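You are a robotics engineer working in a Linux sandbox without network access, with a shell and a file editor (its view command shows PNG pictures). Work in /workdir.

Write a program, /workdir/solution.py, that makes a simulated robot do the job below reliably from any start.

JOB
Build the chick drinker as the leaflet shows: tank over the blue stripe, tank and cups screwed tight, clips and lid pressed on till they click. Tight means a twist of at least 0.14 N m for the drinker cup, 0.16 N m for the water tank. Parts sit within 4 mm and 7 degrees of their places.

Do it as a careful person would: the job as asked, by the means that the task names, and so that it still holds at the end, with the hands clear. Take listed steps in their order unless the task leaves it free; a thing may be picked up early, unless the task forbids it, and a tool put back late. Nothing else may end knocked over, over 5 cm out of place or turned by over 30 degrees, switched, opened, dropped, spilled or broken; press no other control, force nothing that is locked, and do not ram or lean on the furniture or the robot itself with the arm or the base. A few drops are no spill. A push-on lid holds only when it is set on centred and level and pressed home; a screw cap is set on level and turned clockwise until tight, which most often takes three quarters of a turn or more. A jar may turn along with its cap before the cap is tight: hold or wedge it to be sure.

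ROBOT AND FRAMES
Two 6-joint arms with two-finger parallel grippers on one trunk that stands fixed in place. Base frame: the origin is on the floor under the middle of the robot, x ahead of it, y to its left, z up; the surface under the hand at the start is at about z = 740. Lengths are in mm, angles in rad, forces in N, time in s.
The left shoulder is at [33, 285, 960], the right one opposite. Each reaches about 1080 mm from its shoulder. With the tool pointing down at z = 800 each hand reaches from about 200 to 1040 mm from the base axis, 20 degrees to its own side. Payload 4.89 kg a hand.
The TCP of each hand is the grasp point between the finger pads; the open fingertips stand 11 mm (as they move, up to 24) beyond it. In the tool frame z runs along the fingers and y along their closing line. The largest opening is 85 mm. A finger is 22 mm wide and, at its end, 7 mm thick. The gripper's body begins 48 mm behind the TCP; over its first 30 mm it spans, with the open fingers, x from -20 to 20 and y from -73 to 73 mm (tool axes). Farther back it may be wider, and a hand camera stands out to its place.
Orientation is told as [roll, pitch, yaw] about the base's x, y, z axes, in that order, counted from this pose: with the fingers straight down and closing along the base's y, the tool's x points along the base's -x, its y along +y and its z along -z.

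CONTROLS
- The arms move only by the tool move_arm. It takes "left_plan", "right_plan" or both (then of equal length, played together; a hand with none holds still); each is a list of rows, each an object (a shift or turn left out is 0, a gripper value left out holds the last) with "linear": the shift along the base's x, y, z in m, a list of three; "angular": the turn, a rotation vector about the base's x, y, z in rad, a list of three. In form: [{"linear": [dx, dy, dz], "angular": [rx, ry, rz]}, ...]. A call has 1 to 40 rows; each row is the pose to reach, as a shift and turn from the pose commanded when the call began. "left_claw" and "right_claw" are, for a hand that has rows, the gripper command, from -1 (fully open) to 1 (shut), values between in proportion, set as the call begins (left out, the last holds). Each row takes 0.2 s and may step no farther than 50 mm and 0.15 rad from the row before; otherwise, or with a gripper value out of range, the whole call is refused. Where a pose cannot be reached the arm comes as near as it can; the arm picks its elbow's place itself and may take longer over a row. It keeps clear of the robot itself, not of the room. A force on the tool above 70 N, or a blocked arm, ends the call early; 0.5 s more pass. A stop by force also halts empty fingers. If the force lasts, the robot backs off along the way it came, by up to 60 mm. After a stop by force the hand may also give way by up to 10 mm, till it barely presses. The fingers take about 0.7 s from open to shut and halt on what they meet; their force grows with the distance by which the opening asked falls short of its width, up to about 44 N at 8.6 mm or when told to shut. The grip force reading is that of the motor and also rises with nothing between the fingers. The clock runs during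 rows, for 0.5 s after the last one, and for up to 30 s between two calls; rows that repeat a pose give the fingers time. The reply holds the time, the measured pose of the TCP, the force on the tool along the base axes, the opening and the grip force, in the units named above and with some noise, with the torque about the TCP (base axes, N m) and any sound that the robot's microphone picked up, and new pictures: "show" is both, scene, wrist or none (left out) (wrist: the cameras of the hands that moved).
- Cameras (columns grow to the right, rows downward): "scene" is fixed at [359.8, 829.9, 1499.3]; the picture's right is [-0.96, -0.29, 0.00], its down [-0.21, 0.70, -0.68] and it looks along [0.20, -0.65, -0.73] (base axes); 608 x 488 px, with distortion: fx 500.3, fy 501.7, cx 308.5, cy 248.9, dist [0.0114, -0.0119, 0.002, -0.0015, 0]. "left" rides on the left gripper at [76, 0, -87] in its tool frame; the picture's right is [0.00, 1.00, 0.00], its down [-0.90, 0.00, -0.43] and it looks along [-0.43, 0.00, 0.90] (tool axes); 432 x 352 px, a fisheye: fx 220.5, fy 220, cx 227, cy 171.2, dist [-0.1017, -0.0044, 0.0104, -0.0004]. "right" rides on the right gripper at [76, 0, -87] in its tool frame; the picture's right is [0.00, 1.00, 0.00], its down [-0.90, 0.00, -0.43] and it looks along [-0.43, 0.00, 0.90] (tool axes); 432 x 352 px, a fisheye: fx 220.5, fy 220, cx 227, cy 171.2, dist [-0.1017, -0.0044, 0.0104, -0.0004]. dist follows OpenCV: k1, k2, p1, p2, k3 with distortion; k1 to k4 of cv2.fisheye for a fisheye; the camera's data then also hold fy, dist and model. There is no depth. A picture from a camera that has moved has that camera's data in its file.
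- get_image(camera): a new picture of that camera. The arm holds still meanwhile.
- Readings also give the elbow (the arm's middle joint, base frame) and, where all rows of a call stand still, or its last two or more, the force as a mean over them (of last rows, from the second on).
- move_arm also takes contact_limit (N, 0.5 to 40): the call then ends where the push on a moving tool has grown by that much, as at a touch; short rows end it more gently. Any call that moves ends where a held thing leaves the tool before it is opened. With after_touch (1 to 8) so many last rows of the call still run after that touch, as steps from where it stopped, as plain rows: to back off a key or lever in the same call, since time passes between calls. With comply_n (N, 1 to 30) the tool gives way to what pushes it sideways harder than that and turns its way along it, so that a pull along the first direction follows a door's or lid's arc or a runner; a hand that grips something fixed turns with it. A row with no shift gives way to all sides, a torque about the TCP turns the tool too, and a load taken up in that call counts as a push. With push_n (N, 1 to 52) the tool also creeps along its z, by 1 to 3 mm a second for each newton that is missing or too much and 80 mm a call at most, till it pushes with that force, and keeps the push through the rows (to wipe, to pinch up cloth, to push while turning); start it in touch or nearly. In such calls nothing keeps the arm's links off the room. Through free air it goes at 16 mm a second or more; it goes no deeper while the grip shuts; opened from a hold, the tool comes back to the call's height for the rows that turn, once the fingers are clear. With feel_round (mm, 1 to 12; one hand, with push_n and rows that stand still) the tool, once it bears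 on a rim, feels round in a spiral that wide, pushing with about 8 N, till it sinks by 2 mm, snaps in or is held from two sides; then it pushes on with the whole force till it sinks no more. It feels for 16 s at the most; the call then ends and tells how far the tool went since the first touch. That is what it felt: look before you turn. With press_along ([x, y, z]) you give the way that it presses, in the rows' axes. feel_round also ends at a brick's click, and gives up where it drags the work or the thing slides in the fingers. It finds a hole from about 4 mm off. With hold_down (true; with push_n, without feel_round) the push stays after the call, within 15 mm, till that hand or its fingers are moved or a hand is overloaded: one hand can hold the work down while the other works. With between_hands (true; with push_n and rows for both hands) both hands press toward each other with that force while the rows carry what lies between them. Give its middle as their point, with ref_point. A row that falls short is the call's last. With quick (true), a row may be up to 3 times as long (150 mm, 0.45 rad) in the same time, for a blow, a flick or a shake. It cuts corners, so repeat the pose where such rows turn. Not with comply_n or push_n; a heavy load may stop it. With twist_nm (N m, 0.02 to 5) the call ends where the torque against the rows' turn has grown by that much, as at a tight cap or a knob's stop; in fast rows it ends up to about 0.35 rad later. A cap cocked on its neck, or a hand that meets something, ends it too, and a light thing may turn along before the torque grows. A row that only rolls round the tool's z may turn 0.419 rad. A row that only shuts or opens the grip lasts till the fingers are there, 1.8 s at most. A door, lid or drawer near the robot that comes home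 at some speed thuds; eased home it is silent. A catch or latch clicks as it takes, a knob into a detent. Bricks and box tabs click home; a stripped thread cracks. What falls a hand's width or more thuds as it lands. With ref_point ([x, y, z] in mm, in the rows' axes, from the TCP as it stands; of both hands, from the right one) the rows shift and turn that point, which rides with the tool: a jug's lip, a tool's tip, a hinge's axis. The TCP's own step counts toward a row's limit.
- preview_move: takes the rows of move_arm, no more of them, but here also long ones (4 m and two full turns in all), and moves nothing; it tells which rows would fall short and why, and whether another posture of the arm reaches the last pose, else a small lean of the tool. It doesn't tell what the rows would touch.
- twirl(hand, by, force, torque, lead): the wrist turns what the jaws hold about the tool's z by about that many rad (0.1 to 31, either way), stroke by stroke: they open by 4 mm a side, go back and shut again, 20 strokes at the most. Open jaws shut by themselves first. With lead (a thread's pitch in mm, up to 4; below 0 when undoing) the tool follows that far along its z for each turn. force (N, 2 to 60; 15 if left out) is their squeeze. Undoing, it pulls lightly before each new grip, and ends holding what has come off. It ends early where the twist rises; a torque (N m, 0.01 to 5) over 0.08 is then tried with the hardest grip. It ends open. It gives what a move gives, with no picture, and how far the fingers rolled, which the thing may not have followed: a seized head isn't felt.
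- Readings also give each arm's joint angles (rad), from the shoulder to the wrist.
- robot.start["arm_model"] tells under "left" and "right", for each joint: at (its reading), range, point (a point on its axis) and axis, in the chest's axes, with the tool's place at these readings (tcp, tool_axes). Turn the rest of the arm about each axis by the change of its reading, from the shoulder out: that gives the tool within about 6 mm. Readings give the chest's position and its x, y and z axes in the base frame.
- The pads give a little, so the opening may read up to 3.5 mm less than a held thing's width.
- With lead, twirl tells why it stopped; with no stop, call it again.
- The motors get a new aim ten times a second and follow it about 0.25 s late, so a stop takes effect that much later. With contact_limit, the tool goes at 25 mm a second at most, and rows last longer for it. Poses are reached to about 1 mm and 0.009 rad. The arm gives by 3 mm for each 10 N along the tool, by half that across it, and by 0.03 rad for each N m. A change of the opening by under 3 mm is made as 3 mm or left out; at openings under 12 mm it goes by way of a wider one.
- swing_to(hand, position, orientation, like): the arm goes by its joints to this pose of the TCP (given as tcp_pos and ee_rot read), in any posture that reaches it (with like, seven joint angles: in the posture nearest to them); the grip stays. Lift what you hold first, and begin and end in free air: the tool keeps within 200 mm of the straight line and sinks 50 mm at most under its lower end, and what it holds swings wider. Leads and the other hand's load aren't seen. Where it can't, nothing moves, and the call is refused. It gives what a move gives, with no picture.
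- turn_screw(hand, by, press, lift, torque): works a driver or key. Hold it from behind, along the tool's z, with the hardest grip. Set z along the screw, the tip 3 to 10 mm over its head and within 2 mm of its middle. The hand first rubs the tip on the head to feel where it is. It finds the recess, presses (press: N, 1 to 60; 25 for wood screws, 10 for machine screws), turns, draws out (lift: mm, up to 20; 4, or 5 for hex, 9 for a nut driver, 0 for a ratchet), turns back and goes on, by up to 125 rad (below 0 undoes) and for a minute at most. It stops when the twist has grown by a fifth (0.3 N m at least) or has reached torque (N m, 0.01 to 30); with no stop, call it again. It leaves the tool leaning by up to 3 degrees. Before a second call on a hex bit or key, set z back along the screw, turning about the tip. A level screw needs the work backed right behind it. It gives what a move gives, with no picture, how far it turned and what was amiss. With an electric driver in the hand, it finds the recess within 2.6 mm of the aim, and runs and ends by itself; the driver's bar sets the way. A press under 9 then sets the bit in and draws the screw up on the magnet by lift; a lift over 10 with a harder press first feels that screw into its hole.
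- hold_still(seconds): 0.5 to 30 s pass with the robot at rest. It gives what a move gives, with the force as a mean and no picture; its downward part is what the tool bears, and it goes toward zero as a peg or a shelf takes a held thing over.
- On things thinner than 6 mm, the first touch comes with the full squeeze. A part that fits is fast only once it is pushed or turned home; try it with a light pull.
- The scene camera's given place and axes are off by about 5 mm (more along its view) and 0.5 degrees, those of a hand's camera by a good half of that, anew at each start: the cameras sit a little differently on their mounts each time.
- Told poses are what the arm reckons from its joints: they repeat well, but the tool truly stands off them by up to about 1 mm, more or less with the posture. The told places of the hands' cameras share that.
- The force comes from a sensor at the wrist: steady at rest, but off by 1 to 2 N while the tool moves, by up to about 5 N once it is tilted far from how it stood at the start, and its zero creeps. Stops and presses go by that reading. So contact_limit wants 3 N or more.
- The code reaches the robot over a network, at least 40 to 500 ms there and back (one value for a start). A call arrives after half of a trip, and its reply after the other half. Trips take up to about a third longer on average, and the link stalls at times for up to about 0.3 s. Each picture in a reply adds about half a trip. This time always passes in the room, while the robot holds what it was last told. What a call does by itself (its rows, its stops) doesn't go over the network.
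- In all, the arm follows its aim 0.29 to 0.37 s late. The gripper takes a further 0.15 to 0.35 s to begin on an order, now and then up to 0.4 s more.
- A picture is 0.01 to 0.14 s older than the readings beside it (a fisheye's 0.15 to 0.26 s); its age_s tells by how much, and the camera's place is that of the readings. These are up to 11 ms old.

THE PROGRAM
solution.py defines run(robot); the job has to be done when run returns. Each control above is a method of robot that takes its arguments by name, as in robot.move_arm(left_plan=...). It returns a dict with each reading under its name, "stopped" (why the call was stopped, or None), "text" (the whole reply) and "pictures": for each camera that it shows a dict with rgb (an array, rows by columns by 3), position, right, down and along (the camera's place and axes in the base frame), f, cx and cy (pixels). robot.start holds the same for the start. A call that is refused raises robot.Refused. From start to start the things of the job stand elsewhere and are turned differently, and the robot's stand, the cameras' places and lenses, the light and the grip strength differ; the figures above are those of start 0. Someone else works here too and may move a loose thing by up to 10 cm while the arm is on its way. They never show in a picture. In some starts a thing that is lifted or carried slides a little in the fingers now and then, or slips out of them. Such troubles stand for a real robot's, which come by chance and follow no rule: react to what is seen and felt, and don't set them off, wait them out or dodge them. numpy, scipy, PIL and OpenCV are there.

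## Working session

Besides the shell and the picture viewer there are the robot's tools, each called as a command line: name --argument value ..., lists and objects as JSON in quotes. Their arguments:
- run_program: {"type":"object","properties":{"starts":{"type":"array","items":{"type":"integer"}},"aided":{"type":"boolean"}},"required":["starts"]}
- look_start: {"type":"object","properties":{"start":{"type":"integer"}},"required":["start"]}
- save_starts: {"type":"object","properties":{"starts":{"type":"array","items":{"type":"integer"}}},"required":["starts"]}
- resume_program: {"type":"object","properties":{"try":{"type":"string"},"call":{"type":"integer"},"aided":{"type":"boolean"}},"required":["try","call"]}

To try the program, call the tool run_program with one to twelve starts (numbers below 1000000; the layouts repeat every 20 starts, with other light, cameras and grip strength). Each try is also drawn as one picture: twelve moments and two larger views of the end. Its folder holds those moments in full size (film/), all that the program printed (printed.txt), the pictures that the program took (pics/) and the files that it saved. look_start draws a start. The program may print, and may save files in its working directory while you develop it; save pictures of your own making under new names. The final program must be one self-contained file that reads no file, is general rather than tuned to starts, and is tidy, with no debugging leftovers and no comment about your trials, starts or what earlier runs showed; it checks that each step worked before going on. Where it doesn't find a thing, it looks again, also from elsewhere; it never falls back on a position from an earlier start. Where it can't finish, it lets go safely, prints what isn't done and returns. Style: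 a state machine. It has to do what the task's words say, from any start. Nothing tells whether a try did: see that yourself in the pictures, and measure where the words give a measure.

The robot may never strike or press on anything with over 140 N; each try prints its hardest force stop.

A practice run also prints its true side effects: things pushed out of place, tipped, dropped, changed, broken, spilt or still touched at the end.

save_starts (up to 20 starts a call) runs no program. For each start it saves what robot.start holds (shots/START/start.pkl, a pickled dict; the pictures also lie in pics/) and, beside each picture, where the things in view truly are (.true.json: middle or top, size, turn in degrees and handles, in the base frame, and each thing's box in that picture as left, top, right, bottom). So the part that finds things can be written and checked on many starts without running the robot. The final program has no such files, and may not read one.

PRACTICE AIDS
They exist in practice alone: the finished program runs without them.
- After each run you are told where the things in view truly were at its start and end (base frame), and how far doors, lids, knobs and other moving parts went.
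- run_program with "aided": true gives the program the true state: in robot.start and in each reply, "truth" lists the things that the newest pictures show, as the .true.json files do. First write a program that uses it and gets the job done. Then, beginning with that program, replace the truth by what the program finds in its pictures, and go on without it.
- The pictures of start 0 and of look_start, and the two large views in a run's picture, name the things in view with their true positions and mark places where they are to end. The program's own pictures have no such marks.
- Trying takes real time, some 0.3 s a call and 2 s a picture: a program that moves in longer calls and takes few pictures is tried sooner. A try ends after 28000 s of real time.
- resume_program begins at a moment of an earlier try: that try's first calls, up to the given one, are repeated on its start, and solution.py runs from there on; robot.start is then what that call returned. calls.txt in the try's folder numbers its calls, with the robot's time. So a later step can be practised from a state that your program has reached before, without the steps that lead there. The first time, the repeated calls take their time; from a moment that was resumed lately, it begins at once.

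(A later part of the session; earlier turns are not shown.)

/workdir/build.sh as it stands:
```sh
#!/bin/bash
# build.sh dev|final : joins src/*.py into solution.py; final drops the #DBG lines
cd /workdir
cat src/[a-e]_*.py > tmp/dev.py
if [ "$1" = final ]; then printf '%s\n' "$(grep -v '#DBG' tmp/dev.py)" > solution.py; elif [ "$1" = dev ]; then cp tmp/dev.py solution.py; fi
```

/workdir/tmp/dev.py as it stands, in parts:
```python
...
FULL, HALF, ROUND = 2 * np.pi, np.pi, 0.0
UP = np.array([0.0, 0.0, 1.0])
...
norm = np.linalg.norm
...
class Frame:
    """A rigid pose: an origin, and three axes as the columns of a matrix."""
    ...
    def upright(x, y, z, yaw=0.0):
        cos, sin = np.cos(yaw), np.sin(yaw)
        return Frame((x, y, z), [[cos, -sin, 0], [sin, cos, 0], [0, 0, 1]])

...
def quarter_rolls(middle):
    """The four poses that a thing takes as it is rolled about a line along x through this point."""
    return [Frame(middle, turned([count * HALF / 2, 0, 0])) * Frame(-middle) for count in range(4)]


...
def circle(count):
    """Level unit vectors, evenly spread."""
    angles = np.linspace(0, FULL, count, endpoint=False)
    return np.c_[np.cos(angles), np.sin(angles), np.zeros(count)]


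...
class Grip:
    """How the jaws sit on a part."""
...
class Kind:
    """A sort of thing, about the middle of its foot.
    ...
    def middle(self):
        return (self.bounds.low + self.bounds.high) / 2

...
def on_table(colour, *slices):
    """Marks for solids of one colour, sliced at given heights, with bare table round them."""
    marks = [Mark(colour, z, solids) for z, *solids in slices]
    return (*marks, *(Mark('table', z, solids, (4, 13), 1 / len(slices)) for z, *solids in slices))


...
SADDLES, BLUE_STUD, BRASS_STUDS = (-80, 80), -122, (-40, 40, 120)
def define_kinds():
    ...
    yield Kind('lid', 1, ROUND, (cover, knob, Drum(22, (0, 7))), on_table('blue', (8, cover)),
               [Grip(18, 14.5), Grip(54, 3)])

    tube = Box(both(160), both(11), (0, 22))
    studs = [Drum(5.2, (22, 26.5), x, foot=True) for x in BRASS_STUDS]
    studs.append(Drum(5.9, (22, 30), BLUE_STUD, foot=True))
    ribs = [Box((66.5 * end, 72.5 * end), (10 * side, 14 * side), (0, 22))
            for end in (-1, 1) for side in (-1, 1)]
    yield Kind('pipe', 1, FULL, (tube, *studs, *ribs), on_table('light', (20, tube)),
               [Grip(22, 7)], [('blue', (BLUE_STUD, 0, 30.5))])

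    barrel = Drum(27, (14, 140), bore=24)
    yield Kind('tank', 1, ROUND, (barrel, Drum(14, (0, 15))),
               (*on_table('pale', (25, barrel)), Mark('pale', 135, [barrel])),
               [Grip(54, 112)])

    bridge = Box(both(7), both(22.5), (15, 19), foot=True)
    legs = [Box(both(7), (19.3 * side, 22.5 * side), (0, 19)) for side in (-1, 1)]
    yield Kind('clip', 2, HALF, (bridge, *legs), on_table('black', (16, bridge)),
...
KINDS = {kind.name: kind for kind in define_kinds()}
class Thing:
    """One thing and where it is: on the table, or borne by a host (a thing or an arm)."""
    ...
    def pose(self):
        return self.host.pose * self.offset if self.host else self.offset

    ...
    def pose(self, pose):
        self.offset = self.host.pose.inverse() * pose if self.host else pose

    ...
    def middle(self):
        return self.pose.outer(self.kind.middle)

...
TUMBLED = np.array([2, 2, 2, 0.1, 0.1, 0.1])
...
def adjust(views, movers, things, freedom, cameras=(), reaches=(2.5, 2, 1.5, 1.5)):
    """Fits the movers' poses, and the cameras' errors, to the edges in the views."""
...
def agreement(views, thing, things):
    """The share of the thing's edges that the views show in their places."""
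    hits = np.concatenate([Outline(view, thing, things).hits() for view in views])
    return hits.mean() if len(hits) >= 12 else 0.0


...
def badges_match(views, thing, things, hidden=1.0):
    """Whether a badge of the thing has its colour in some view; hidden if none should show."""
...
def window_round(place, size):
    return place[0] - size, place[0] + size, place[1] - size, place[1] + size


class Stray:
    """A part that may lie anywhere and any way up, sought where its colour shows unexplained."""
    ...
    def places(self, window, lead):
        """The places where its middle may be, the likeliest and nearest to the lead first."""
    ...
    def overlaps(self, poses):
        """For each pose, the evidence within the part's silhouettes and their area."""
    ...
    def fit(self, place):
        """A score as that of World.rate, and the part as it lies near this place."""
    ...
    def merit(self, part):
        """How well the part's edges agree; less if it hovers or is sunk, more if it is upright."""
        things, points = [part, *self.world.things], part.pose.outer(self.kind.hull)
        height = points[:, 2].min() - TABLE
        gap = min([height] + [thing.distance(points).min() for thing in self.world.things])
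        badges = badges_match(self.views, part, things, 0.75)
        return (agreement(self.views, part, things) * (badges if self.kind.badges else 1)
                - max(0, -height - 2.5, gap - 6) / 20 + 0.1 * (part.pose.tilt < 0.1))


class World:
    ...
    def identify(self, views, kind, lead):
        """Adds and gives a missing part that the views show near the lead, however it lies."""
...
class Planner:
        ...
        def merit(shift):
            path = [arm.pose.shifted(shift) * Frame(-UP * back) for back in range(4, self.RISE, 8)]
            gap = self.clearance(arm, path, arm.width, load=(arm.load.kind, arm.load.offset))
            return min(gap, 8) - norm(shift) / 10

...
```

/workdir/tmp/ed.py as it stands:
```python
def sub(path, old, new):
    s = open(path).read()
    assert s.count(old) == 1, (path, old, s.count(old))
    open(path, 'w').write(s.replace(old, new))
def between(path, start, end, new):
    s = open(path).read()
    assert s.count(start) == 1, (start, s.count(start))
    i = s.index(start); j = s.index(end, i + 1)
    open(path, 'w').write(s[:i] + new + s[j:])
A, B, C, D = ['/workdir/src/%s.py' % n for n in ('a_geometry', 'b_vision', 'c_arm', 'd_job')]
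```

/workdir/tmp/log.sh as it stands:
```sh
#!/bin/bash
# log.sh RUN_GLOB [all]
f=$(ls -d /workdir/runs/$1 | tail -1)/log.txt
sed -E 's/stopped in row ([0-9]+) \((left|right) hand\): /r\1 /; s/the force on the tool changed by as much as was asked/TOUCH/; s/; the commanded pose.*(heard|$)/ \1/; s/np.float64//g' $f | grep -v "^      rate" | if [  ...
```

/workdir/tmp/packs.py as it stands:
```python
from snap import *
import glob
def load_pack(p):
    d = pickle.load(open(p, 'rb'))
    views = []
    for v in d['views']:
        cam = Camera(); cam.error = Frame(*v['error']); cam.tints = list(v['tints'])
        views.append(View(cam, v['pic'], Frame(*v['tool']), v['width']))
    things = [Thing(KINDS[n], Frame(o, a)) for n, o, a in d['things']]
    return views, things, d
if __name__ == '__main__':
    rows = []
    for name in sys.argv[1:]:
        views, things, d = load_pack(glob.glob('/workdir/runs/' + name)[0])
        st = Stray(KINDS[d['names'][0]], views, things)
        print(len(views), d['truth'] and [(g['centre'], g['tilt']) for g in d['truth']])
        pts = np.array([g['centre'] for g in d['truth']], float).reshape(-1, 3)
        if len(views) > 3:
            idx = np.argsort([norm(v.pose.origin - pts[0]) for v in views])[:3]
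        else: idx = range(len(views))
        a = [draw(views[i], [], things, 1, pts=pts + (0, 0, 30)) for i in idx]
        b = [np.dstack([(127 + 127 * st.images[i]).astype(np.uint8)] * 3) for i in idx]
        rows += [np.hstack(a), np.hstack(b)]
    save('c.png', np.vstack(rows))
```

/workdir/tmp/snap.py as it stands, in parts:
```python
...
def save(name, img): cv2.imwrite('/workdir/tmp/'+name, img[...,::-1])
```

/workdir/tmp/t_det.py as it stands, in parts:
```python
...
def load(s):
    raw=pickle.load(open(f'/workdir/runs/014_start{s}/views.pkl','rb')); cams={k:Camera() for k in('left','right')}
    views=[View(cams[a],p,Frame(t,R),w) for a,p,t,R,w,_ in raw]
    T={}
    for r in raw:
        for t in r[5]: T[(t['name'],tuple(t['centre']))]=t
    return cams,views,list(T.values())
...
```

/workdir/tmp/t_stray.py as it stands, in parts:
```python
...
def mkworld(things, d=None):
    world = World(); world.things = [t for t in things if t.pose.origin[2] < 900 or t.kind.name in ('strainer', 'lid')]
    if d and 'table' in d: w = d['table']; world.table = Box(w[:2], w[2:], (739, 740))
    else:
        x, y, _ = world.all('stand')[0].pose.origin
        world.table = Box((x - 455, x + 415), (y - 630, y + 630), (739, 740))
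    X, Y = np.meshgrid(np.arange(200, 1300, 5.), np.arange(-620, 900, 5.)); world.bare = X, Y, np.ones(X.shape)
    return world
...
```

```bash
cd /workdir; tmp/log.sh 040_start101 all > tmp/l.txt; n=$(grep -n "short 21.8" tmp/l.txt | head -1 | cut -d: -f1); sed -n "$((n-8)),$((n+45))p" tmp/l.txt | cut -c1-330; ls runs/040_start101/*.pkl | head -30
```

```text
  truth pipe<736.9 139.4 858.9 y-1.578 t0.004> off [ 0.95 -0.62 -0.13] yaw -91.0 tilt 0
INSERT pipe
    #237 686s l <735.8 179.0 889.7 y-1.569 t-0.009> w22.1 F [ 0.2  0.3 -1. ] T [-0.02  0.01 -0.01]  
    #238 687s l <736.9 179.3 890.4 y-1.569 t-0.007> w22.1 F [ 0.   0.3 -1. ] T [-0.03 -0.01 -0.01]  
    #239 691s l <737.2 180.2 854.2 y-1.569 t-0.005> w22.1 F [ 0.   0.2 -0.7] T [-0.03  0.   -0.01] {'contact_limit': 5} 
    #240 692s l <735.9 179.9 853.8 y-1.569 t-0.004> w22.1 F [ 0.   0.7 -1.1] T [-0.08  0.   -0.01]  
    #241 693s l <736.8 178.7 854.1 y-1.578 t-0.004> w22.1 F [ 0.1  0.6 -1. ] T [-0.08  0.01 -0.01]  
    #242 695s l <736.7 178.9 848.9 y-1.576 t-0.005> w22.1 F [0.  0.1 0.1] T [ 0.05 -0.03 -0.02] {'contact_limit': 4} r5 TOUCH 
  short 21.8 aside [ -0.57   0.1  -21.77]
    #243 picture [ 1.28  0.48 -0.68]
  held 0.82 slide -1.1 (0.82)
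    #244 700s l <737.2 177.8 838.7 y-1.580 t-0.052> w22.1 F [0.4 0.6 1.4] T [-0.21  0.07  0.  ] {'push_n': 8, 'feel_round': 3, 'press_along': [0.0, 0.0, -0.9999999999999998]} r2 it sank and bears again, or is held from two sides 
  short 11.6 aside [ -1.68   0.6  -11.59]
    #245 701s l <737.4 178.8 840.9 y-1.576 t-0.010> w22.1 F [-0.9 -2.3  2.7] T [ 0.26  0.01 -0.16]  
    #246 702s l <736.8 180.0 851.9 y-1.569 t-0.013> w22.1 F [ 0.2  0.  -1.1] T [ 0.02  0.01 -0.03]  
    #247 704s l <736.4 180.0 888.9 y-1.569 t-0.000> w22.1 F [ 0.3  0.5 -0.9] T [-0.06  0.02 -0.02]  
ALIGN pipe
    #248 705s l <736.7 139.1 889.1 y-1.569 t-0.000> w22.1 F [ 0.3  0.5 -0.9] T [-0.07  0.04 -0.02]  
    #249 picture [ 1.04  0.65 -0.7 ]
  held 0.36 slide 0.9 (0.36)
  stand 0.75 <736.9 180.2 740.0 y-1.571 t0.000> [0.32 0.04 0.  ]
  truth stand<736.9 180.2 740.0 y-1.571 t0.000> off [1.9  0.22 0.  ] yaw -90.0 tilt 0
  truth pipe<736.4 140.0 858.0 y-1.569 t0.000> off [ 1.44 -0.03 -0.03] yaw -90.0 tilt 6
INSERT pipe
    #250 709s l <736.7 178.9 889.7 y-1.569 t-0.000> w22.1 F [ 0.2 -0.1 -0.9] T [ 0.01  0.01 -0.02]  
    #251 710s l <737.1 180.4 888.6 y-1.578 t-0.000> w22.1 F [ 0.3 -0.1 -1.1] T [ 0.02  0.04 -0.02]  
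    #252 714s l <737.3 179.5 854.9 y-1.579 t-0.000> w22.1 F [ 0.1  0.4 -1.1] T [-0.03  0.05 -0.02] {'contact_limit': 5} 
    #253 715s l <736.8 179.5 853.5 y-1.573 t-0.003> w22.1 F [-0.5  0.2 -0.7] T [-0.05  0.08 -0.08]  
    #254 716s l <736.7 179.3 854.3 y-1.571 t-0.004> w22.1 F [-1.4 -0.3 -1.2] T [-0.03  0.14 -0.17]  
    #255 718s l <736.3 179.2 839.6 y-1.568 t-0.005> w22.1 F [ 0.   0.3 -1.1] T [-0.02  0.01 -0.04] {'contact_limit': 4} r10 TOUCH 
  short 12.5 aside [ -0.36  -0.56 -12.47]
    #256 picture [ 0.77  0.7  -0.6 ]
  held 0.38 slide 0.7 (0.38)
    #257 724s l <736.0 179.9 826.7 y-1.573 t-0.068> w22.1 F [0.8 0.2 0.7] T [-0.12  0.    0.03] {'push_n': 8, 'feel_round': 3, 'press_along': [0.0, 0.0, -0.9999999999999997]} r2 it sank and bears again, or is held from two sides 
  short -0.4 aside [ 0.39 -0.93  0.43]
    #258 725s l <736.3 178.8 828.0 y-1.574 t-0.011> w22.1 F [-1.5  2.5  3. ] T [-0.4   0.01 -0.08]  
RELEASE pipe
    #259 727s l <736.3 178.9 827.8 y-1.572 t-0.012> w36.4 F [0.  0.4 0. ] T [-0.05 -0.01 -0.02]  
    #260 729s l <736.1 178.6 894.8 y-1.574 t-0.003> w36.4 F [0.2 0.3 0.2] T [-0.03  0.01 -0.01]  
    #261 picture [ 0.93  0.28 -0.55]
  truth pipe<736.9 180.2 796.0 y-1.571 t0.000> off [1.9  0.22 0.  ] yaw -90.0 tilt 0
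  confirm 1.69 colour 0.93 [ 0.93 -0.19  0.  ]
PLAN pipe
  pick left clip<835.0 374.8 740.0 y2.932 t0.000> Grip(width=45, tips=5, along=0.0, turn=0.0, give=0.0) <835.0 374.8 766.0 y-0.209 t-0.000> score 35.7 spot None
APPROACH clip
    #262 732s l <835.5 374.6 894.9 y-0.206 t-0.005> w59.5 F [0.1 0.4 0.3] T [-0.05  0.01 -0.01]  
    #263 734s l <834.9 375.1 833.7 y-0.206 t-0.007> w59.5 F [0.2 0.3 0.1] T [-0.01  0.02  0.  ]  
    #264 picture [ 0.79  0.41 -0.75]
  truth clip<835.4 375.1 740.0 y2.930 t0.000> off [2.37 0.1  0.5 ] yaw -12.0 tilt 0
PLAN clip
  pick left clip<835.4 375.1 740.0 y2.930 t0.000> Grip(width=45, tips=5, along=0.0, turn=0.0, give=0.0) <835.4 375.1 766.0 y-0.212 t-0.000> score 37.4 spot None
GRASP clip
    #265 735s l <835.1 374.6 808.0 y-0.215 t-0.003> w59.5 F [0.1 0.4 0.2] T [-0.03 -0.01 -0.02]  
    #266 736s l <836.2 375.5 808.0 y-0.215 t-0.006> w59.5 F [0.1 0.2 0.4] T [ 0.    0.01 -0.02]  
runs/040_start101/inspect081.pkl
runs/040_start101/inspect109.pkl
runs/040_start101/inspect143.pkl
runs/040_start101/inspect197.pkl
runs/040_start101/inspect224.pkl
runs/040_start101/inspect298.pkl
runs/040_start101/inspect361.pkl
runs/040_start101/inspect421.pkl
runs/040_start101/inspect431.pkl
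runs/040_start101/inspect439.pkl
runs/040_start101/inspect473.pkl
runs/040_start101/inspect535.pkl
runs/040_start101/inspect597.pkl
runs/040_start101/inspect659.pkl
runs/040_start101/inspect721.pkl
runs/040_start101/inspect783.pkl
runs/040_start101/inspect844.pkl
runs/040_start101/inspect906.pkl
runs/040_start101/s048_pick_pipe.pkl
runs/040_start101/s114_pick_tank.pkl
runs/040_start101/s118_pick_pipe.pkl
runs/040_start101/s148_pick_tank.pkl
runs/040_start101/s158_down_tank.pkl
runs/040_start101/s165_pick_pipe.pkl
runs/040_start101/s227_pick_pipe.pkl
runs/040_start101/s236_seat_pipe.pkl
runs/040_start101/s249_seat_pipe.pkl
runs/040_start101/s261_done_pipe.pkl
runs/040_start101/s264_pick_clip.pkl
runs/040_start101/s303_pick_clip.pkl
```

```bash
cd /workdir; tmp/log.sh 040_start104 | grep -v -E "^(PLAN|      places|INSPECT|SEARCH)" | cut -c1-230 | sed -n 9,60p
```

```text
GRASP pipe
ALIGN pipe
INJECT pipe [-1.  0.  0.] <765.4 266.6 812.6 y1.557 t-0.000>
TROUBLE the pipe has left the fingers
RECOVER pipe
  dropped pipe<765.5 266.0 831.9 y-1.582 t0.000> last held [765.48 266.34 862.6 ]
  truths [('pipe', [764.0, 266.0, 766.0], -90.0, 4)] suspects [('pipe', array([761.49, 311.4 , 774.21])), ('pipe', array([760.9 , 118.66, 770.35])), ('pipe', array([828.43, 161.85, 970.73]))]
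  truths [('pipe', [764.0, 266.0, 766.0], -90.0, 4)] suspects [761.49 311.4  774.21]
  identified 1.68 pipe<762.8 266.3 752.0 y-1.564 t0.073> [763.22 267.3  766.94]
SHOVE pipe
  shove left pipe<762.8 266.3 752.0 y-1.564 t0.073> <768.0 219.3 804.1 y-2.833 t-0.700> [-30.77  73.85   0.  ]
RECOVER pipe
  truths [('pipe', [763.0, 267.0, 766.0], -90.0, 4)] suspects [('pipe', array([760.59, 247.93, 794.24])), ('pipe', array([823.02, 355.82, 982.35])), ('pipe', array([792.83, 345.48, 878.  ]))]
  truths [('pipe', [763.0, 267.0, 766.0], -90.0, 4)] suspects [760.59 247.93 794.24]
  identified 1.54 pipe<761.3 267.9 752.3 y-1.567 t0.079> [761.95 268.87 767.3 ]
SHOVE pipe
  shove left pipe<761.3 267.9 752.3 y-1.567 t0.079> <766.7 220.9 804.1 y-2.833 t-0.700> [-30.77  73.85   0.  ]
RECOVER pipe
  truths [('pipe', [763.0, 268.0, 766.0], -90.0, 4)] suspects [('pipe', array([760.2 , 252.26, 788.08])), ('pipe', array([821.2 , 342.77, 979.98])), ('pipe', array([791.57, 345.79, 878.  ]))]
  truths [('pipe', [763.0, 268.0, 766.0], -90.0, 4)] suspects [760.2  252.26 788.08]
  identified 1.63 pipe<761.0 268.4 751.9 y-1.568 t0.075> [761.55 269.42 766.89]
SHOVE pipe
  shove right pipe<761.0 268.4 751.9 y-1.568 t0.075> <766.3 221.4 804.1 y0.308 t-0.700> [-30.77  73.85   0.  ]
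RECOVER pipe
  truths [('pipe', [762.0, 269.0, 766.0], -90.0, 4)] suspects [('pipe', array([760.13, 290.59, 763.85])), ('pipe', array([791.66, 392.17, 985.47]))]
  truths [('pipe', [762.0, 269.0, 766.0], -90.0, 4)] suspects [760.13 290.59 763.85]
  identified 1.59 pipe<760.7 269.1 752.0 y-1.567 t0.069> [760.92 270.12 766.99]
SHOVE pipe
  shove right pipe<760.7 269.1 752.0 y-1.567 t0.069> <765.7 222.1 804.1 y0.308 t-0.700> [-30.77  73.85   0.  ]
RECOVER pipe
  truths [('pipe', [761.0, 269.0, 766.0], -90.0, 4)] suspects [('pipe', array([759.07, 256.28, 785.87])), ('pipe', array([820.15, 340.71, 980.44])), ('pipe', array([755.54, 235.79, 998.  ]))]
  truths [('pipe', [761.0, 269.0, 766.0], -90.0, 4)] suspects [759.07 256.28 785.87]
  identified 1.53 pipe<759.2 269.8 752.0 y-1.572 t0.084> [760.03 270.81 766.92]
SHOVE pipe
  shove left pipe<759.2 269.8 752.0 y-1.572 t0.084> <760.3 132.8 809.6 y1.573 t-0.000> [ -0.33 160.     0.  ]
RECOVER pipe
  truths [('pipe', [761.0, 281.0, 766.0], -90.0, 4)] suspects [('pipe', array([759.41, 304.27, 765.07])), ('pipe', array([759.21, 127.31, 768.  ])), ('pipe', array([796.37, 408.81, 998.  ]))]
  truths [('pipe', [761.0, 281.0, 766.0], -90.0, 4)] suspects [759.41 304.27 765.07]
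  identified 1.56 pipe<759.9 281.7 751.6 y-1.568 t0.064> [760.09 282.61 766.61]
SHOVE pipe
  shove right pipe<759.9 281.7 751.6 y-1.568 t0.064> <764.1 236.5 804.1 y-2.833 t-0.700> [-26.92  64.62   0.  ]
  route 2.23 50 [<439.8 -579.8 1060.3 y0.004 t-0.000>, <635.4 116.4 1060.3 y-3.122 t-0.000>]
RECOVER pipe
  truths [('pipe', [761.0, 281.0, 766.0], -90.0, 4)] suspects [('pipe', array([759.09, 286.71, 780.9 ])), ('pipe', array([761.07, 133.28, 796.41])), ('pipe', array([820.  , 362.59, 981.  ]))]
  truths [('pipe', [761.0, 281.0, 766.0], -90.0, 4)] suspects [759.09 286.71 780.9 ]
  identified 1.52 pipe<759.5 281.7 751.8 y-1.570 t0.074> [760.03 282.61 766.76]
SHOVE pipe
  shove right pipe<759.5 281.7 751.8 y-1.570 t0.074> <764.1 236.5 804.1 y-2.833 t-0.700> [-26.92  64.62   0.  ]
  route 2.23 50 [<439.8 -580.1 1059.7 y-0.001 t-0.000>, <635.3 116.4 1059.7 y-3.122 t-0.000>]
RECOVER pipe
  truths [('pipe', [760.0, 282.0, 766.0], -90.0, 4)] suspects [('pipe', array([758.29, 312.76, 763.02])), ('pipe', array([758.14, 128.18, 768.43])), ('pipe', array([755.54, 337.41, 875.05]))]
  truths [('pipe', [760.0, 282.0, 766.0], -90.0, 4)] suspects [758.29 312.76 763.02]
```

```bash
cd /workdir; tmp/log.sh 040_start102 | grep -v -E "^(PLAN|      places|INSPECT|SEARCH|APPROACH|  truth )" | sed -E 's/Grip\(width=([^,]*),[^)]*\)+/G\1/; s/suspects.*//' | cut -c1-200 | sed -n 6,100p
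```

```text
  pick left pipe<375.7 31.4 740.0 y-2.122 t0.000> G22 <375.7 31.4 770.5 y-2.122 t-0.000> score 42.9 spot None
GRASP pipe
ALIGN pipe
INJECT pipe [-1.  0.  0.] <617.8 197.3 812.4 y1.574 t-0.000>
TROUBLE the pipe has left the fingers
RECOVER pipe
  dropped pipe<617.5 197.9 831.7 y1.569 t0.002> last held [617.5  197.37 862.95]
  truths [('pipe', [617.0, 196.0, 755.0], 90.0, 0)] 
  truths [('pipe', [617.0, 196.0, 755.0], 90.0, 0)] 
  identified 1.56 pipe<617.1 197.4 740.0 y1.568 t0.000> [617.14 197.43 755.  ]
SHOVE pipe
  shove left pipe<617.1 197.4 740.0 y1.568 t0.000> <643.3 364.0 769.6 y-2.748 t-0.000> [-64.66 -26.82   0.  ]
RECOVER pipe
  truths [('pipe', [588.0, 189.0, 755.0], 103.0, 0)] 
  truths [('pipe', [588.0, 189.0, 755.0], 103.0, 0)] 
  identified 1.36 pipe<588.8 189.9 740.0 y1.798 t0.000> [588.78 189.88 755.  ]
  pick right pipe<588.8 189.9 740.0 y1.798 t0.000> Gnp.int64(39) <593.0 171.5 770.9 y2.356 t-0.000> score -9.1 spot <380.0 270.0 740.0 y1.047 t0.000>
  pick right pipe<588.9 187.5 740.0 y1.796 t0.000> Gnp.int64(39) <593.2 169.1 770.9 y2.356 t-0.000> score -6.6 spot <380.0 270.0 740.0 y2.094 t0.000>
GRASP pipe
  escape [ 8.49 -8.49  0.  ]
SET_DOWN pipe
TROUBLE the pipe has left the fingers
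RECOVER pipe
  dropped pipe<600.7 176.6 863.9 y1.836 t0.007> last held [602.6  157.83 838.43]
   gone cup<558.6 197.7 740.0 y-0.000 t0.000>
  truths [('pipe', [591.0, 199.0, 754.0], 102.0, 90)] 
  truths [('pipe', [591.0, 199.0, 754.0], 102.0, 90)] 
  identified 1.32 pipe<576.3 196.6 755.5 y-1.433 t1.586> [590.98 199.66 755.25]
  pick right pipe<576.3 196.6 755.5 y-1.433 t1.586> G22 <587.5 198.9 781.3 y1.778 t-0.016> score -9.9 spot <410.0 -60.0 751.1 y2.094 t0.621>
  pick right pipe<576.3 196.6 755.5 y-1.433 t1.586> G22 <587.5 198.9 781.3 y1.778 t-0.016> score -8.9 spot <410.0 -60.0 751.1 y2.094 t0.621>
GRASP pipe
  escape [-8.49  8.49  0.  ]
SET_DOWN pipe
  route 0.83 230 [<579.4 207.4 1059.1 y1.777 t-0.016>, <397.0 -67.6 1059.1 y2.094 t-0.950>]
  held 0.93 slide 0.3 (0.93)
TROUBLE the pipe did not come to rest on the table
RECOVER pipe
SET_DOWN pipe
  held 0.82 slide -0.0 (0.82)
  truths [('pipe', [447.0, -208.0, 755.0], -90.0, 0)] 
  truths [('pipe', [447.0, -208.0, 755.0], -90.0, 0)] 
  identified 1.49 pipe<446.4 -208.7 740.0 y-1.575 t0.000> [ 446.38 -208.68  755.  ]
  pick left pipe<446.4 -208.7 740.0 y-1.575 t0.000> G22 <446.4 -208.7 770.5 y-1.575 t-0.000> score 42.3 spot None
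  pick left pipe<447.3 -208.2 740.0 y-1.573 t0.000> G22 <447.3 -208.2 770.5 y-1.573 t-0.000> score 42.3 spot None
GRASP pipe
ALIGN pipe
INJECT pipe [-1.  0.  0.] <618.7 127.8 812.6 y1.578 t-0.000>
TROUBLE the pipe has left the fingers
RECOVER pipe
  dropped pipe<618.8 127.8 831.9 y1.572 t0.009> last held [618.8 127.3 862.4]
  truths [('pipe', [597.0, 126.0, 754.0], 92.0, 90)] 
  truths [('pipe', [597.0, 126.0, 754.0], 92.0, 90)] 
  identified 1.18 pipe<590.3 127.3 755.4 y-1.299 t1.575> [605.31 127.81 755.38]
  pick left pipe<590.3 127.3 755.4 y-1.299 t1.575> G22 <601.4 127.7 781.4 y1.603 t-0.005> score -21.6 spot <530.0 -180.0 751.1 y-1.047 t0.621>
  pick left pipe<590.3 127.3 755.4 y-1.299 t1.575> G22 <601.4 127.7 781.4 y1.603 t-0.005> score -20.9 spot <530.0 -180.0 751.1 y-1.047 t0.621>
GRASP pipe
SET_DOWN pipe
  held 1.05 slide 0.4 (1.05)
  truths [('pipe', [523.0, -183.0, 754.0], -60.0, 144)] 
  truths [('pipe', [523.0, -183.0, 754.0], -60.0, 144)] 
  identified 1.52 pipe<515.8 -187.9 767.8 y2.085 t-0.616> [ 523.33 -183.56  755.55]
  pick right pipe<515.8 -187.9 767.8 y2.085 t-0.616> Gnp.int64(27) <521.6 -184.6 766.7 y2.094 t-0.000> score 18.4 spot <530.0 -180.0 772.1 y-2.152 t1.576>
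  pick right pipe<515.8 -187.9 767.8 y2.085 t-0.616> Gnp.int64(27) <521.6 -184.6 766.7 y2.094 t-0.000> score 19.1 spot <530.0 -180.0 772.1 y-2.152 t1.576>
GRASP pipe
SET_DOWN pipe
  held 0.81 slide 0.0 (0.81)
  truths [('pipe', [477.0, -209.0, 754.0], 120.0, 90)] 
  truths [('pipe', [477.0, -209.0, 754.0], 120.0, 90)] 
  identified 1.35 pipe<483.1 -206.1 754.9 y2.142 t1.550> [ 470.02 -213.55  755.18]
  pick left pipe<483.1 -206.1 754.9 y2.142 t1.550> G22 <473.9 -211.3 781.1 y-1.055 t-0.020> score -4.6 spot <470.0 -210.0 751.1 y2.094 t0.621>
  pick left pipe<483.1 -206.1 754.9 y2.142 t1.550> G22 <473.9 -211.3 781.1 y-1.055 t-0.020> score -3.2 spot <470.0 -210.0 751.1 y2.094 t0.621>
GRASP pipe
SET_DOWN pipe
  held 1.09 slide 0.1 (1.09)
  truths [('pipe', [465.0, -213.0, 754.0], 120.0, 144)] 
  truths [('pipe', [465.0, -213.0, 754.0], 120.0, 144)] 
  identified 1.60 pipe<457.8 -217.5 767.9 y-1.052 t-0.615> [ 465.39 -213.27  755.61]
  pick right pipe<457.8 -217.5 767.9 y-1.052 t-0.615> Gnp.int64(27) <463.7 -214.3 766.6 y2.094 t-0.000> score 18.2 spot <470.0 -210.0 772.3 y2.307 t1.577>
  pick right pipe<457.8 -217.5 767.9 y-1.052 t-0.615> Gnp.int64(27) <463.7 -214.3 766.6 y2.094 t-0.000> score 19.0 spot <470.0 -210.0 772.3 y2.307 t1.577>
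GRASP pipe
SET_DOWN pipe
  held 0.76 slide -0.0 (0.76)
  truths [('pipe', [408.0, -209.0, 754.0], -90.0, 90)] 
  truths [('pipe', [408.0, -209.0, 754.0], -90.0, 90)] 
  identified 1.21 pipe<403.7 -208.9 765.8 y-1.579 t-0.032> [ 403.25 -208.96  750.83]
  pick left pipe<403.7 -208.9 765.8 y-1.579 t-0.032> G22 <404.2 -208.9 780.8 y-1.579 t-0.032> score -42.8 spot <380.0 -210.0 766.4 y-1.571 t-0.950>
  pick left pipe<403.7 -208.9 765.8 y-1.579 t-0.032> G22 <404.2 -208.9 780.8 y-1.579 t-0.032> score -42.8 spot <380.0 -210.0 766.4 y-1.571 t-0.950>
GRASP pipe
SET_DOWN pipe
  held 0.74 slide -0.2 (0.74)
  truths [('pipe', [372.0, -210.0, 754.0], -90.0, 144)] 
  truths [('pipe', [372.0, -210.0, 754.0], -90.0, 144)] 
  identified 1.50 pipe<363.1 -210.6 767.7 y1.561 t-0.624> [ 371.82 -210.61  755.49]
FINISH pipe
```

```bash
cd /workdir; ls runs/040_start102/inspect*; cat tmp/t_stray.py | head -40
```

```text
runs/040_start102/inspect092.pkl
runs/040_start102/inspect122.pkl
runs/040_start102/inspect155.pkl
runs/040_start102/inspect196.pkl
runs/040_start102/inspect235.pkl
runs/040_start102/inspect268.pkl
runs/040_start102/inspect299.pkl
runs/040_start102/inspect332.pkl
runs/040_start102/inspect363.pkl
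runs/040_start102/inspect396.pkl
from drops import *
from packs import load_pack
import dev, time
dev.log = lambda *a: 0
def mkworld(things, d=None):
    world = World(); world.things = [t for t in things if t.pose.origin[2] < 900 or t.kind.name in ('strainer', 'lid')]
    if d and 'table' in d: w = d['table']; world.table = Box(w[:2], w[2:], (739, 740))
    else:
        x, y, _ = world.all('stand')[0].pose.origin
        world.table = Box((x - 455, x + 415), (y - 630, y + 630), (739, 740))
    X, Y = np.meshgrid(np.arange(200, 1300, 5.), np.arange(-620, 900, 5.)); world.bare = X, Y, np.ones(X.shape)
    return world
def mkplanner(world):
    class R: start = pickle.load(open('/workdir/shots/0/start.pkl', 'rb'))
    return Planner(world, [Arm(R, s, []) for s in ('right', 'left')])
def wide_test(name, views, world, kind, g, lead):
    c = np.array(g['centre'])
    pl = Stray(kind, views, world).places(window_round(lead, 400) if len(views) < 5 else world.window, lead)
    rank = [i for i, q in enumerate(pl) if norm((q - c)[:2]) < 35]
    print(name, kind.name, 'wide', len(pl), rank, (pl[rank[0]] - c).round() if rank else c)
rows = []
def close_test(name, views, world, kind, g, lead):
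    t0 = time.time(); scores = []
    dev.log = lambda *a: scores.append(a[0].split()[-1]) if 'identified' in a[0] else 0
    part = world.identify(views, kind, lead)
    if g is None: print(name, kind.name, 'NEGATIVE', scores, part); return
    c = np.array(g['centre'])
    if not part: print(name, kind.name, 'NOT FOUND', scores, g['tilt']); return
    print(name, kind.name, 'fit', scores, (part.middle - c).round(1), 'tilt %d/%d' % (np.degrees(part.pose.tilt), g['tilt']), '%.1fs' % (time.time() - t0), end=' ')
    if not part.stands:
        planner = mkplanner(world)
        seat = next(s for s in leaflet_steps(world.all('stand')[0]) if s.part == kind.name)
        pk = planner.relay(part, planner.deliveries(part, seat))
        print('->', pk and (pk.arm.side, pk.grip.width, 'score %.0f' % pk.score, 'lean %.2f' % pk.tool.lean, 'tilt %.2f' % pk.spot.tilt, 'lean %.2f' % (pk.spot * pk.hold.inverse()).lean), end='')
    print()
    row = []
    for v in (views * 3)[:3]:
        v.lens['rgb'] = (255*(v.lens['rgb']/255)**0.7).astype(np.uint8)
        c0 = v.project(c)[0].astype(int); x0 = int(np.clip(c0[0]-35, 0, 432-70)); y0 = int(np.clip(c0[1]-35, 0, 352-70))
        row.append(draw(v, [part], world.things, 2, (x0, y0, x0+70, y0+70)))
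```

```bash
cd /workdir/tmp; sed -n 40,80p t_stray.py; cat packs.py; cat > t_roll.py <<'EOF'
from t_stray import *
import glob
def variants(part):
    c=UP*11
    return [part.pose*Frame.upright(0,0,0,t)*r for t in (0,HALF) for r in quarter_rolls(c)]
for f in sys.argv[1:]:
    views,things,d=load_pack(f); W=mkworld(things,d); kind=KINDS[d['names'][0]]
    st=Stray(kind,views,W); place=st.places(window_round(d['place'],45+kind.radius),d['place'])[0]
    score,part=st.fit(place); print(f[-14:],d['truth'][0]['centre'],d['truth'][0]['tilt'],'%.2f'%score,part,part.middle)
    ps=[Thing(kind,p) for p in variants(part)]
    for p in ps: adjust(views,[p],[p,*W.things],TUMBLED,reaches=(4,3,2,1.5,1.5))
    ev,area=st.overlaps([p.pose for p in ps]).T
    for p,e,a in zip(ps,ev,area): print('     ',p.middle.round(1),'tilt %.2f'%p.pose.tilt,'merit %.2f agree %.2f badge %.2f ev %.2f'%(st.merit(p),agreement(views,p,[p,*W.things]),badges_match(views,p,[p,*W.things],.75),e/area.mean()))
EOF
python t_roll.py ../runs/040_start102/inspect{268,332,363}.pkl
```

```text
        row.append(draw(v, [part], world.things, 2, (x0, y0, x0+70, y0+70)))
    rows.append(np.hstack(row))
if __name__ == '__main__':
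  for pat in sys.argv[1:]:
    for p in sorted(glob.glob('/workdir/runs/' + pat)):
        name = p[14:-4].replace('start', '')
        if '/drop' in p:
            wide, close, things, kind, g, lead = load_drop(p)
            wide_test(name, wide, mkworld(things), kind, g, lead)
            close_test(name, close, mkworld(things), kind, g, np.array(g['centre']) + (10, -10, 0))
        else:
            views, things, d = load_pack(p)
            if '/search' in p:
                for g in d['truth']: wide_test(name, views, mkworld(things, d), KINDS[g['name'].split()[-1]], g, d['lead'])
            elif views:
                g = [g for g in d['truth'] if norm((g['centre'] - d['place'])[:2]) < 60]
                close_test(name, views, mkworld(things, d), KINDS[d['names'][0]], g[0] if g else None, d['place'])
  if rows:
    while len(rows) % 4: rows.append(0*rows[0])
    save('c.png', np.vstack([np.hstack(rows[i:i+4]) for i in range(0, len(rows), 4)]))
from snap import *
import glob
def load_pack(p):
    d = pickle.load(open(p, 'rb'))
    views = []
    for v in d['views']:
        cam = Camera(); cam.error = Frame(*v['error']); cam.tints = list(v['tints'])
        views.append(View(cam, v['pic'], Frame(*v['tool']), v['width']))
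    things = [Thing(KINDS[n], Frame(o, a)) for n, o, a in d['things']]
    return views, things, d
if __name__ == '__main__':
    rows = []
    for name in sys.argv[1:]:
        views, things, d = load_pack(glob.glob('/workdir/runs/' + name)[0])
        st = Stray(KINDS[d['names'][0]], views, things)
        print(len(views), d['truth'] and [(g['centre'], g['tilt']) for g in d['truth']])
        pts = np.array([g['centre'] for g in d['truth']], float).reshape(-1, 3)
        if len(views) > 3:
            idx = np.argsort([norm(v.pose.origin - pts[0]) for v in views])[:3]
        else: idx = range(len(views))
        a = [draw(views[i], [], things, 1, pts=pts + (0, 0, 30)) for i in idx]
        b = [np.dstack([(127 + 127 * st.images[i]).astype(np.uint8)] * 3) for i in idx]
        rows += [np.hstack(a), np.hstack(b)]
    save('c.png', np.vstack(rows))
inspect268.pkl [523.0, -183.0, 754.0] 144 1.52 pipe<515.8 -187.9 767.8 y2.085 t-0.616> [ 523.33 -183.56  755.55]
      [ 523.3 -183.6  755.5] tilt 2.53 merit 0.58 agree 0.77 badge 0.75 ev 0.93
      [ 524.1 -183.1  760.9] tilt 0.95 merit 0.00 agree 0.48 badge 0.00 ev 0.92
      [ 519.3 -185.9  762. ] tilt 0.62 merit 0.00 agree 0.54 badge 0.00 ev 0.93
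      [ 518.5 -186.3  756.4] tilt 2.19 merit 0.47 agree 0.62 badge 0.75 ev 0.92
      [ 523.3 -183.6  755.5] tilt 2.53 merit 0.57 agree 0.76 badge 0.75 ev 0.93
      [ 518.5 -186.3  756.3] tilt 2.19 merit 0.47 agree 0.62 badge 0.75 ev 0.92
      [ 519.3 -185.9  762. ] tilt 0.62 merit 0.00 agree 0.55 badge 0.00 ev 0.93
      [ 524.1 -183.1  761. ] tilt 0.95 merit 0.00 agree 0.48 badge 0.00 ev 0.92
inspect332.pkl [465.0, -213.0, 754.0] 144 1.60 pipe<457.8 -217.5 767.9 y-1.052 t-0.615> [ 465.39 -213.27  755.61]
      [ 465.4 -213.3  755.6] tilt 2.53 merit 0.65 agree 0.87 badge 0.75 ev 0.94
      [ 460.5 -216.1  756.4] tilt 2.19 merit 0.54 agree 0.72 badge 0.75 ev 0.94
      [ 461.4 -215.5  762.1] tilt 0.62 merit 0.00 agree 0.59 badge 0.00 ev 0.94
      [ 466.2 -212.8  761.1] tilt 0.95 merit 0.00 agree 0.60 badge 0.00 ev 0.93
      [ 465.4 -213.3  755.6] tilt 2.53 merit 0.64 agree 0.86 badge 0.75 ev 0.94
      [ 466.2 -212.8  761.2] tilt 0.95 merit 0.00 agree 0.59 badge 0.00 ev 0.93
      [ 461.4 -215.5  762.1] tilt 0.62 merit 0.00 agree 0.58 badge 0.00 ev 0.94
      [ 460.5 -216.   756.4] tilt 2.19 merit 0.54 agree 0.72 badge 0.75 ev 0.94
inspect363.pkl [408.0, -209.0, 754.0] 90 1.21 pipe<403.7 -208.9 765.8 y-1.579 t-0.032> [ 403.25 -208.96  750.83]
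      [ 403.3 -209.   750.7] tilt 3.12 merit 0.43 agree 0.70 badge 0.75 ev 0.76
      [ 399.5 -209.   755. ] tilt 1.54 merit 0.00 agree 0.70 badge 0.00 ev 0.76
      [ 403.5 -209.   758.5] tilt 0.02 merit 0.10 agree 0.42 badge 0.00 ev 0.76
      [ 407.4 -209.   754.7] tilt 1.60 merit 0.00 agree 0.75 badge 0.00 ev 0.76
      [ 403.3 -209.   750.7] tilt 3.12 merit 0.42 agree 0.70 badge 0.75 ev 0.76
      [ 407.5 -209.   754.7] tilt 1.60 merit 0.00 agree 0.75 badge 0.00 ev 0.76
      [ 403.5 -209.   758.5] tilt 0.01 merit 0.10 agree 0.42 badge 0.00 ev 0.76
      [ 399.4 -209.   755. ] tilt 1.54 merit 0.00 agree 0.69 badge 0.00 ev 0.76
```

```bash
cd /workdir/tmp; cat > v1.py <<'EOF'
from t_stray import *
rows=[]
for f in ('299','363'):
    views,things,d=load_pack('/workdir/runs/040_start102/inspect%s.pkl'%f)
    rows.append(np.hstack([v.lens['rgb'] for v in views]))
save('c.png',np.vstack(rows))
EOF
python v1.py
```

```text
(no output)
```

View /workdir/tmp/c.png

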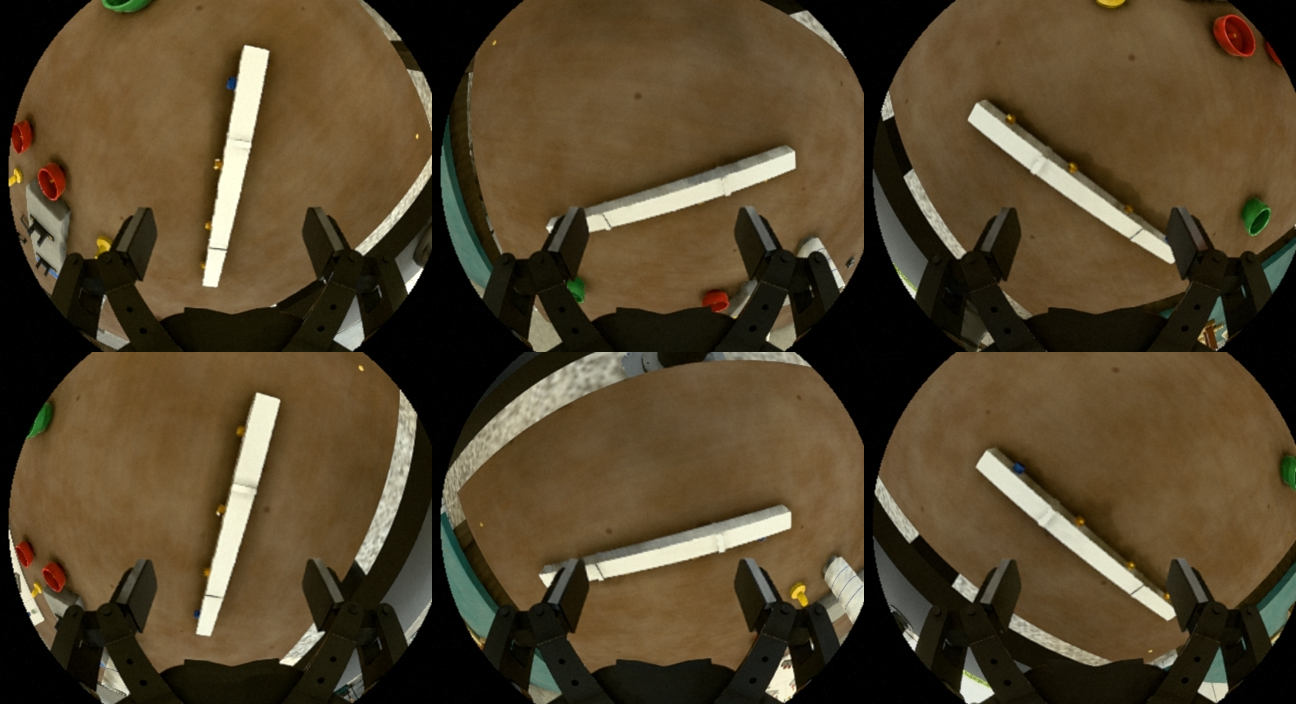

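```bash
cd /workdir/tmp; cat > fix4.py <<'EOF'
from ed import *
sub(A, """    yield Kind('pipe', 1, FULL, (tube, *studs, *ribs), on_table('light', (20, tube)),
               [Grip(22, 7)], [('blue', (BLUE_STUD, 0, 30.5))])
""", """    blue = np.array([4.5 * UP, *6.2 * circle(6)]) + (BLUE_STUD, 0, 26)
    yield Kind('pipe', 1, FULL, (tube, *studs, *ribs), on_table('light', (20, tube)),
               [Grip(22, 7)], [('blue', point) for point in blue])
""")
EOF
python fix4.py; cd ..; ./build.sh; cd tmp; cat > t_pipes.py <<'EOF'
from t_stray import *
import glob
fs=[f for f in sorted(glob.glob('/workdir/runs/0*/inspect*.pkl'))]
k=int(sys.argv[1]); name=sys.argv[2]; n=0
for f in fs:
    d=pickle.load(open(f,'rb'))
    if d['names'][0]!=name or not d['views'] or 'table' not in d: continue
    g=[g for g in d['truth'] if norm((g['centre'] - d['place'])[:2]) < 170*(name=='pipe')+60]
    if not g or (name=='pipe' and g[0]['tilt']<10 and n%5): n+=bool(g); continue
    n+=1
    if n%2!=k: continue
    views,things,d=load_pack(f); W=mkworld(things,d); sc=[]
    dev.log = lambda *a: sc.append(a[0].split()[-1]) if 'identified' in a[0] else 0
    part=W.identify(views,KINDS[name],d['place']); g=g[0]
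    print(f[14:-4],sc,part and (part.middle-g['centre']).round(1),part and round(np.degrees(part.pose.tilt)),g['tilt'],flush=True)
EOF
(timeout 560 python t_pipes.py 0 pipe > o0.txt 2>&1 & timeout 560 python t_pipes.py 1 pipe > o1.txt 2>&1; wait); sort o0.txt o1.txt
```

```text
021_start7/inspect068 ['1.48'] [ 0.6 -0.8  0. ] 0 0
021_start7/inspect129 ['1.56'] [ 1.1 -0.7  0.6] 89 90
034_start68/inspect074 ['1.55'] [-0.2 -0.5  0. ] 0 0
034_start68/inspect104 ['1.58'] [-0.3 -0.3  0.4] 20 20
034_start69/inspect078 ['1.37'] [-1.3  1.3  1.3] 99 90
034_start69/inspect108 ['1.70'] [0.2 1.2 0.2] 90 90
034_start69/inspect137 ['1.62'] [0.3 1.  0. ] 0 0
034_start70/inspect075 ['1.67'] [ 0.4 -0.1  0.8] 90 90
034_start70/inspect107 ['1.52'] [ 0.7 -0.7  0.5] 90 90
034_start72/inspect075 ['1.54'] [-1.2 -0.6  1.3] 138 138
034_start72/inspect105 ['1.58'] [-1.4  0.2  1.9] 144 144
034_start72/inspect134 ['1.55'] [-0.6 -0.1  1.6] 143 144
034_start72/inspect162 ['1.57'] [-1.1 -0.4  1. ] 91 90
036_start100/inspect084 ['1.65'] [-1.5 -1.1  0. ] 0 0
036_start101/inspect107 ['1.65'] [1.7 0.3 0. ] 0 0
036_start101/inspect229 ['1.67'] [1.6 0.4 0. ] 0 0
036_start102/inspect116 ['1.61'] [0.2 1.2 0. ] 0 0
036_start102/inspect226 ['1.58'] [0.2 1.1 0. ] 0 0
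036_start103/inspect106 ['1.48'] [0.2 0.4 0. ] 0 0
036_start103/inspect155 ['1.55'] [0.4 0.7 0.7] 90 90
036_start103/inspect180 ['1.54'] [0.5 0.2 0.6] 90 90
036_start103/inspect245 ['1.63'] [0.5 0.4 0. ] 0 0
036_start104/inspect164 ['1.63'] [-0.7  1.5  0. ] 0 0
036_start104/inspect274 ['1.66'] [-0.9  1.5  0. ] 0 0
036_start106/inspect081 ['1.65'] [-0.1  0.2  0. ] 0 0
036_start71/inspect111 ['1.61'] [-1.1  0.4  0. ] 0 0
040_start100/inspect083 ['1.48'] [-1.5 -1.1  0. ] 0 0
040_start101/inspect109 ['1.33'] [ 1.5 -0.3  0. ] 0 0
040_start102/inspect122 ['1.36'] [0.8 0.9 0. ] 0 0
040_start102/inspect155 ['1.51'] [-0.   0.7  1.3] 91 90
040_start102/inspect235 ['1.14'] [ 4.4  1.6 -2.7] 180 90
040_start102/inspect268 ['1.12'] [-2.3 -2.  -0.2] 169 144
040_start102/inspect299 ['1.59'] [-0.  -0.6  1. ] 91 90
040_start102/inspect332 ['1.60'] [ 0.4 -0.3  1.6] 145 144
040_start102/inspect363 ['1.50'] [-0.6 -0.   0.8] 92 90
040_start102/inspect396 ['1.15'] [-4.4 -0.5 -1.5] 166 144
040_start103/inspect109 ['1.59'] [0.8 1.1 0. ] 0 0
040_start104/inspect154 ['1.63'] [-1.5  1.4  0.9] 4 4
040_start104/inspect290 ['1.55'] [-0.9  1.5  0.4] 4 4
040_start107/inspect141 ['1.60'] [ 0.2 -0.4  0. ] 0 0
040_start108/inspect162 ['1.52'] [ 0.3 -0.7  0. ] 0 0
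```

```bash
cd /workdir/tmp; cat > fix5.py <<'EOF'
from ed import *
sub(B, """        badges = badges_match(self.views, part, things, 0.75)
        return (agreement(self.views, part, things) * (badges if self.kind.badges else 1)
""", """        badges = badges_match(self.views, part, things, 0.3 if self.kind.badges else 1)
        return (agreement(self.views, part, things) * (0.7 + 0.3 * badges)
""")
EOF
python fix5.py; cd ..; ./build.sh; cd tmp; python t_roll.py ../runs/040_start102/inspect{235,268,396}.pkl ../runs/034_start69/inspect078.pkl
```

```text
inspect235.pkl [597.0, 126.0, 754.0] 90 1.16 pipe<601.5 127.6 766.3 y-1.538 t-0.007> [601.4  127.64 751.28]
      [601.4 127.6 751.2] tilt 3.14 merit 0.47 agree 0.67 badge 0.75 ev 0.69
      [597.3 127.5 755.4] tilt 1.58 merit 0.70 agree 0.70 badge 1.00 ev 0.69
      [601.5 127.6 759.2] tilt 0.01 merit 0.38 agree 0.40 badge 0.00 ev 0.69
      [605.3 127.8 755.4] tilt 1.57 merit 0.45 agree 0.65 badge 0.00 ev 0.69
      [601.4 127.7 751.2] tilt 3.14 merit 0.46 agree 0.67 badge 0.75 ev 0.69
      [605.3 127.8 755.4] tilt 1.57 merit 0.44 agree 0.64 badge 0.00 ev 0.69
      [601.5 127.6 759.2] tilt 0.02 merit 0.38 agree 0.40 badge 0.00 ev 0.69
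      [597.3 127.5 755.4] tilt 1.57 merit 0.48 agree 0.68 badge 0.00 ev 0.68
inspect268.pkl [523.0, -183.0, 754.0] 144 1.48 pipe<515.8 -187.9 767.8 y2.085 t-0.616> [ 523.33 -183.56  755.55]
      [ 523.3 -183.6  755.5] tilt 2.53 merit 0.54 agree 0.77 badge 0.00 ev 0.93
      [ 524.1 -183.1  760.9] tilt 0.95 merit 0.34 agree 0.48 badge 0.00 ev 0.92
      [ 519.3 -185.9  762. ] tilt 0.62 merit 0.38 agree 0.54 badge 0.00 ev 0.93
      [ 518.5 -186.3  756.4] tilt 2.19 merit 0.44 agree 0.62 badge 0.00 ev 0.92
      [ 523.3 -183.6  755.5] tilt 2.53 merit 0.53 agree 0.76 badge 0.00 ev 0.93
      [ 518.5 -186.3  756.3] tilt 2.19 merit 0.44 agree 0.62 badge 0.00 ev 0.92
      [ 519.3 -185.9  762. ] tilt 0.62 merit 0.39 agree 0.55 badge 0.00 ev 0.93
      [ 524.1 -183.1  761. ] tilt 0.95 merit 0.33 agree 0.48 badge 0.00 ev 0.92
inspect396.pkl [372.0, -210.0, 754.0] 144 1.46 pipe<363.1 -210.6 767.7 y1.561 t-0.624> [ 371.82 -210.61  755.49]
      [ 371.8 -210.6  755.5] tilt 2.52 merit 0.53 agree 0.76 badge 0.00 ev 0.92
      [ 372.7 -210.8  761.1] tilt 0.95 merit 0.33 agree 0.48 badge 0.00 ev 0.91
      [ 367.2 -210.6  761.9] tilt 0.63 merit 0.37 agree 0.53 badge 0.00 ev 0.92
      [ 366.2 -210.7  756.3] tilt 2.20 merit 0.45 agree 0.64 badge 0.00 ev 0.92
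      [ 371.8 -210.6  755.5] tilt 2.52 merit 0.53 agree 0.75 badge 0.00 ev 0.92
      [ 366.3 -210.6  756.3] tilt 2.20 merit 0.45 agree 0.64 badge 0.00 ev 0.92
      [ 367.2 -210.6  761.9] tilt 0.63 merit 0.37 agree 0.52 badge 0.00 ev 0.92
      [ 372.7 -210.8  761.1] tilt 0.95 merit 0.34 agree 0.49 badge 0.00 ev 0.91
inspect078.pkl [767.0, 207.0, 754.0] 90 1.37 pipe<751.6 212.6 757.7 y-1.873 t-1.410> [765.72 208.29 755.29]
      [767.4 207.8 754.6] tilt 1.56 merit 0.69 agree 0.69 badge 1.00 ev 0.77
      [763.6 209.2 750.5] tilt 3.14 merit 0.42 agree 0.67 badge 0.75 ev 0.78
      [759.8 210.1 754.5] tilt 1.58 merit 0.47 agree 0.67 badge 0.00 ev 0.78
      [763.5 209.4 758.4] tilt 0.02 merit 0.40 agree 0.43 badge 0.00 ev 0.78
      [767.4 207.7 754.6] tilt 1.56 merit 0.47 agree 0.67 badge 0.00 ev 0.77
      [763.4 209.3 758.4] tilt 0.02 merit 0.40 agree 0.43 badge 0.00 ev 0.78
      [759.8 210.  754.5] tilt 1.58 merit 0.46 agree 0.66 badge 0.00 ev 0.78
      [763.6 209.2 750.5] tilt 3.14 merit 0.43 agree 0.67 badge 0.75 ev 0.78
```

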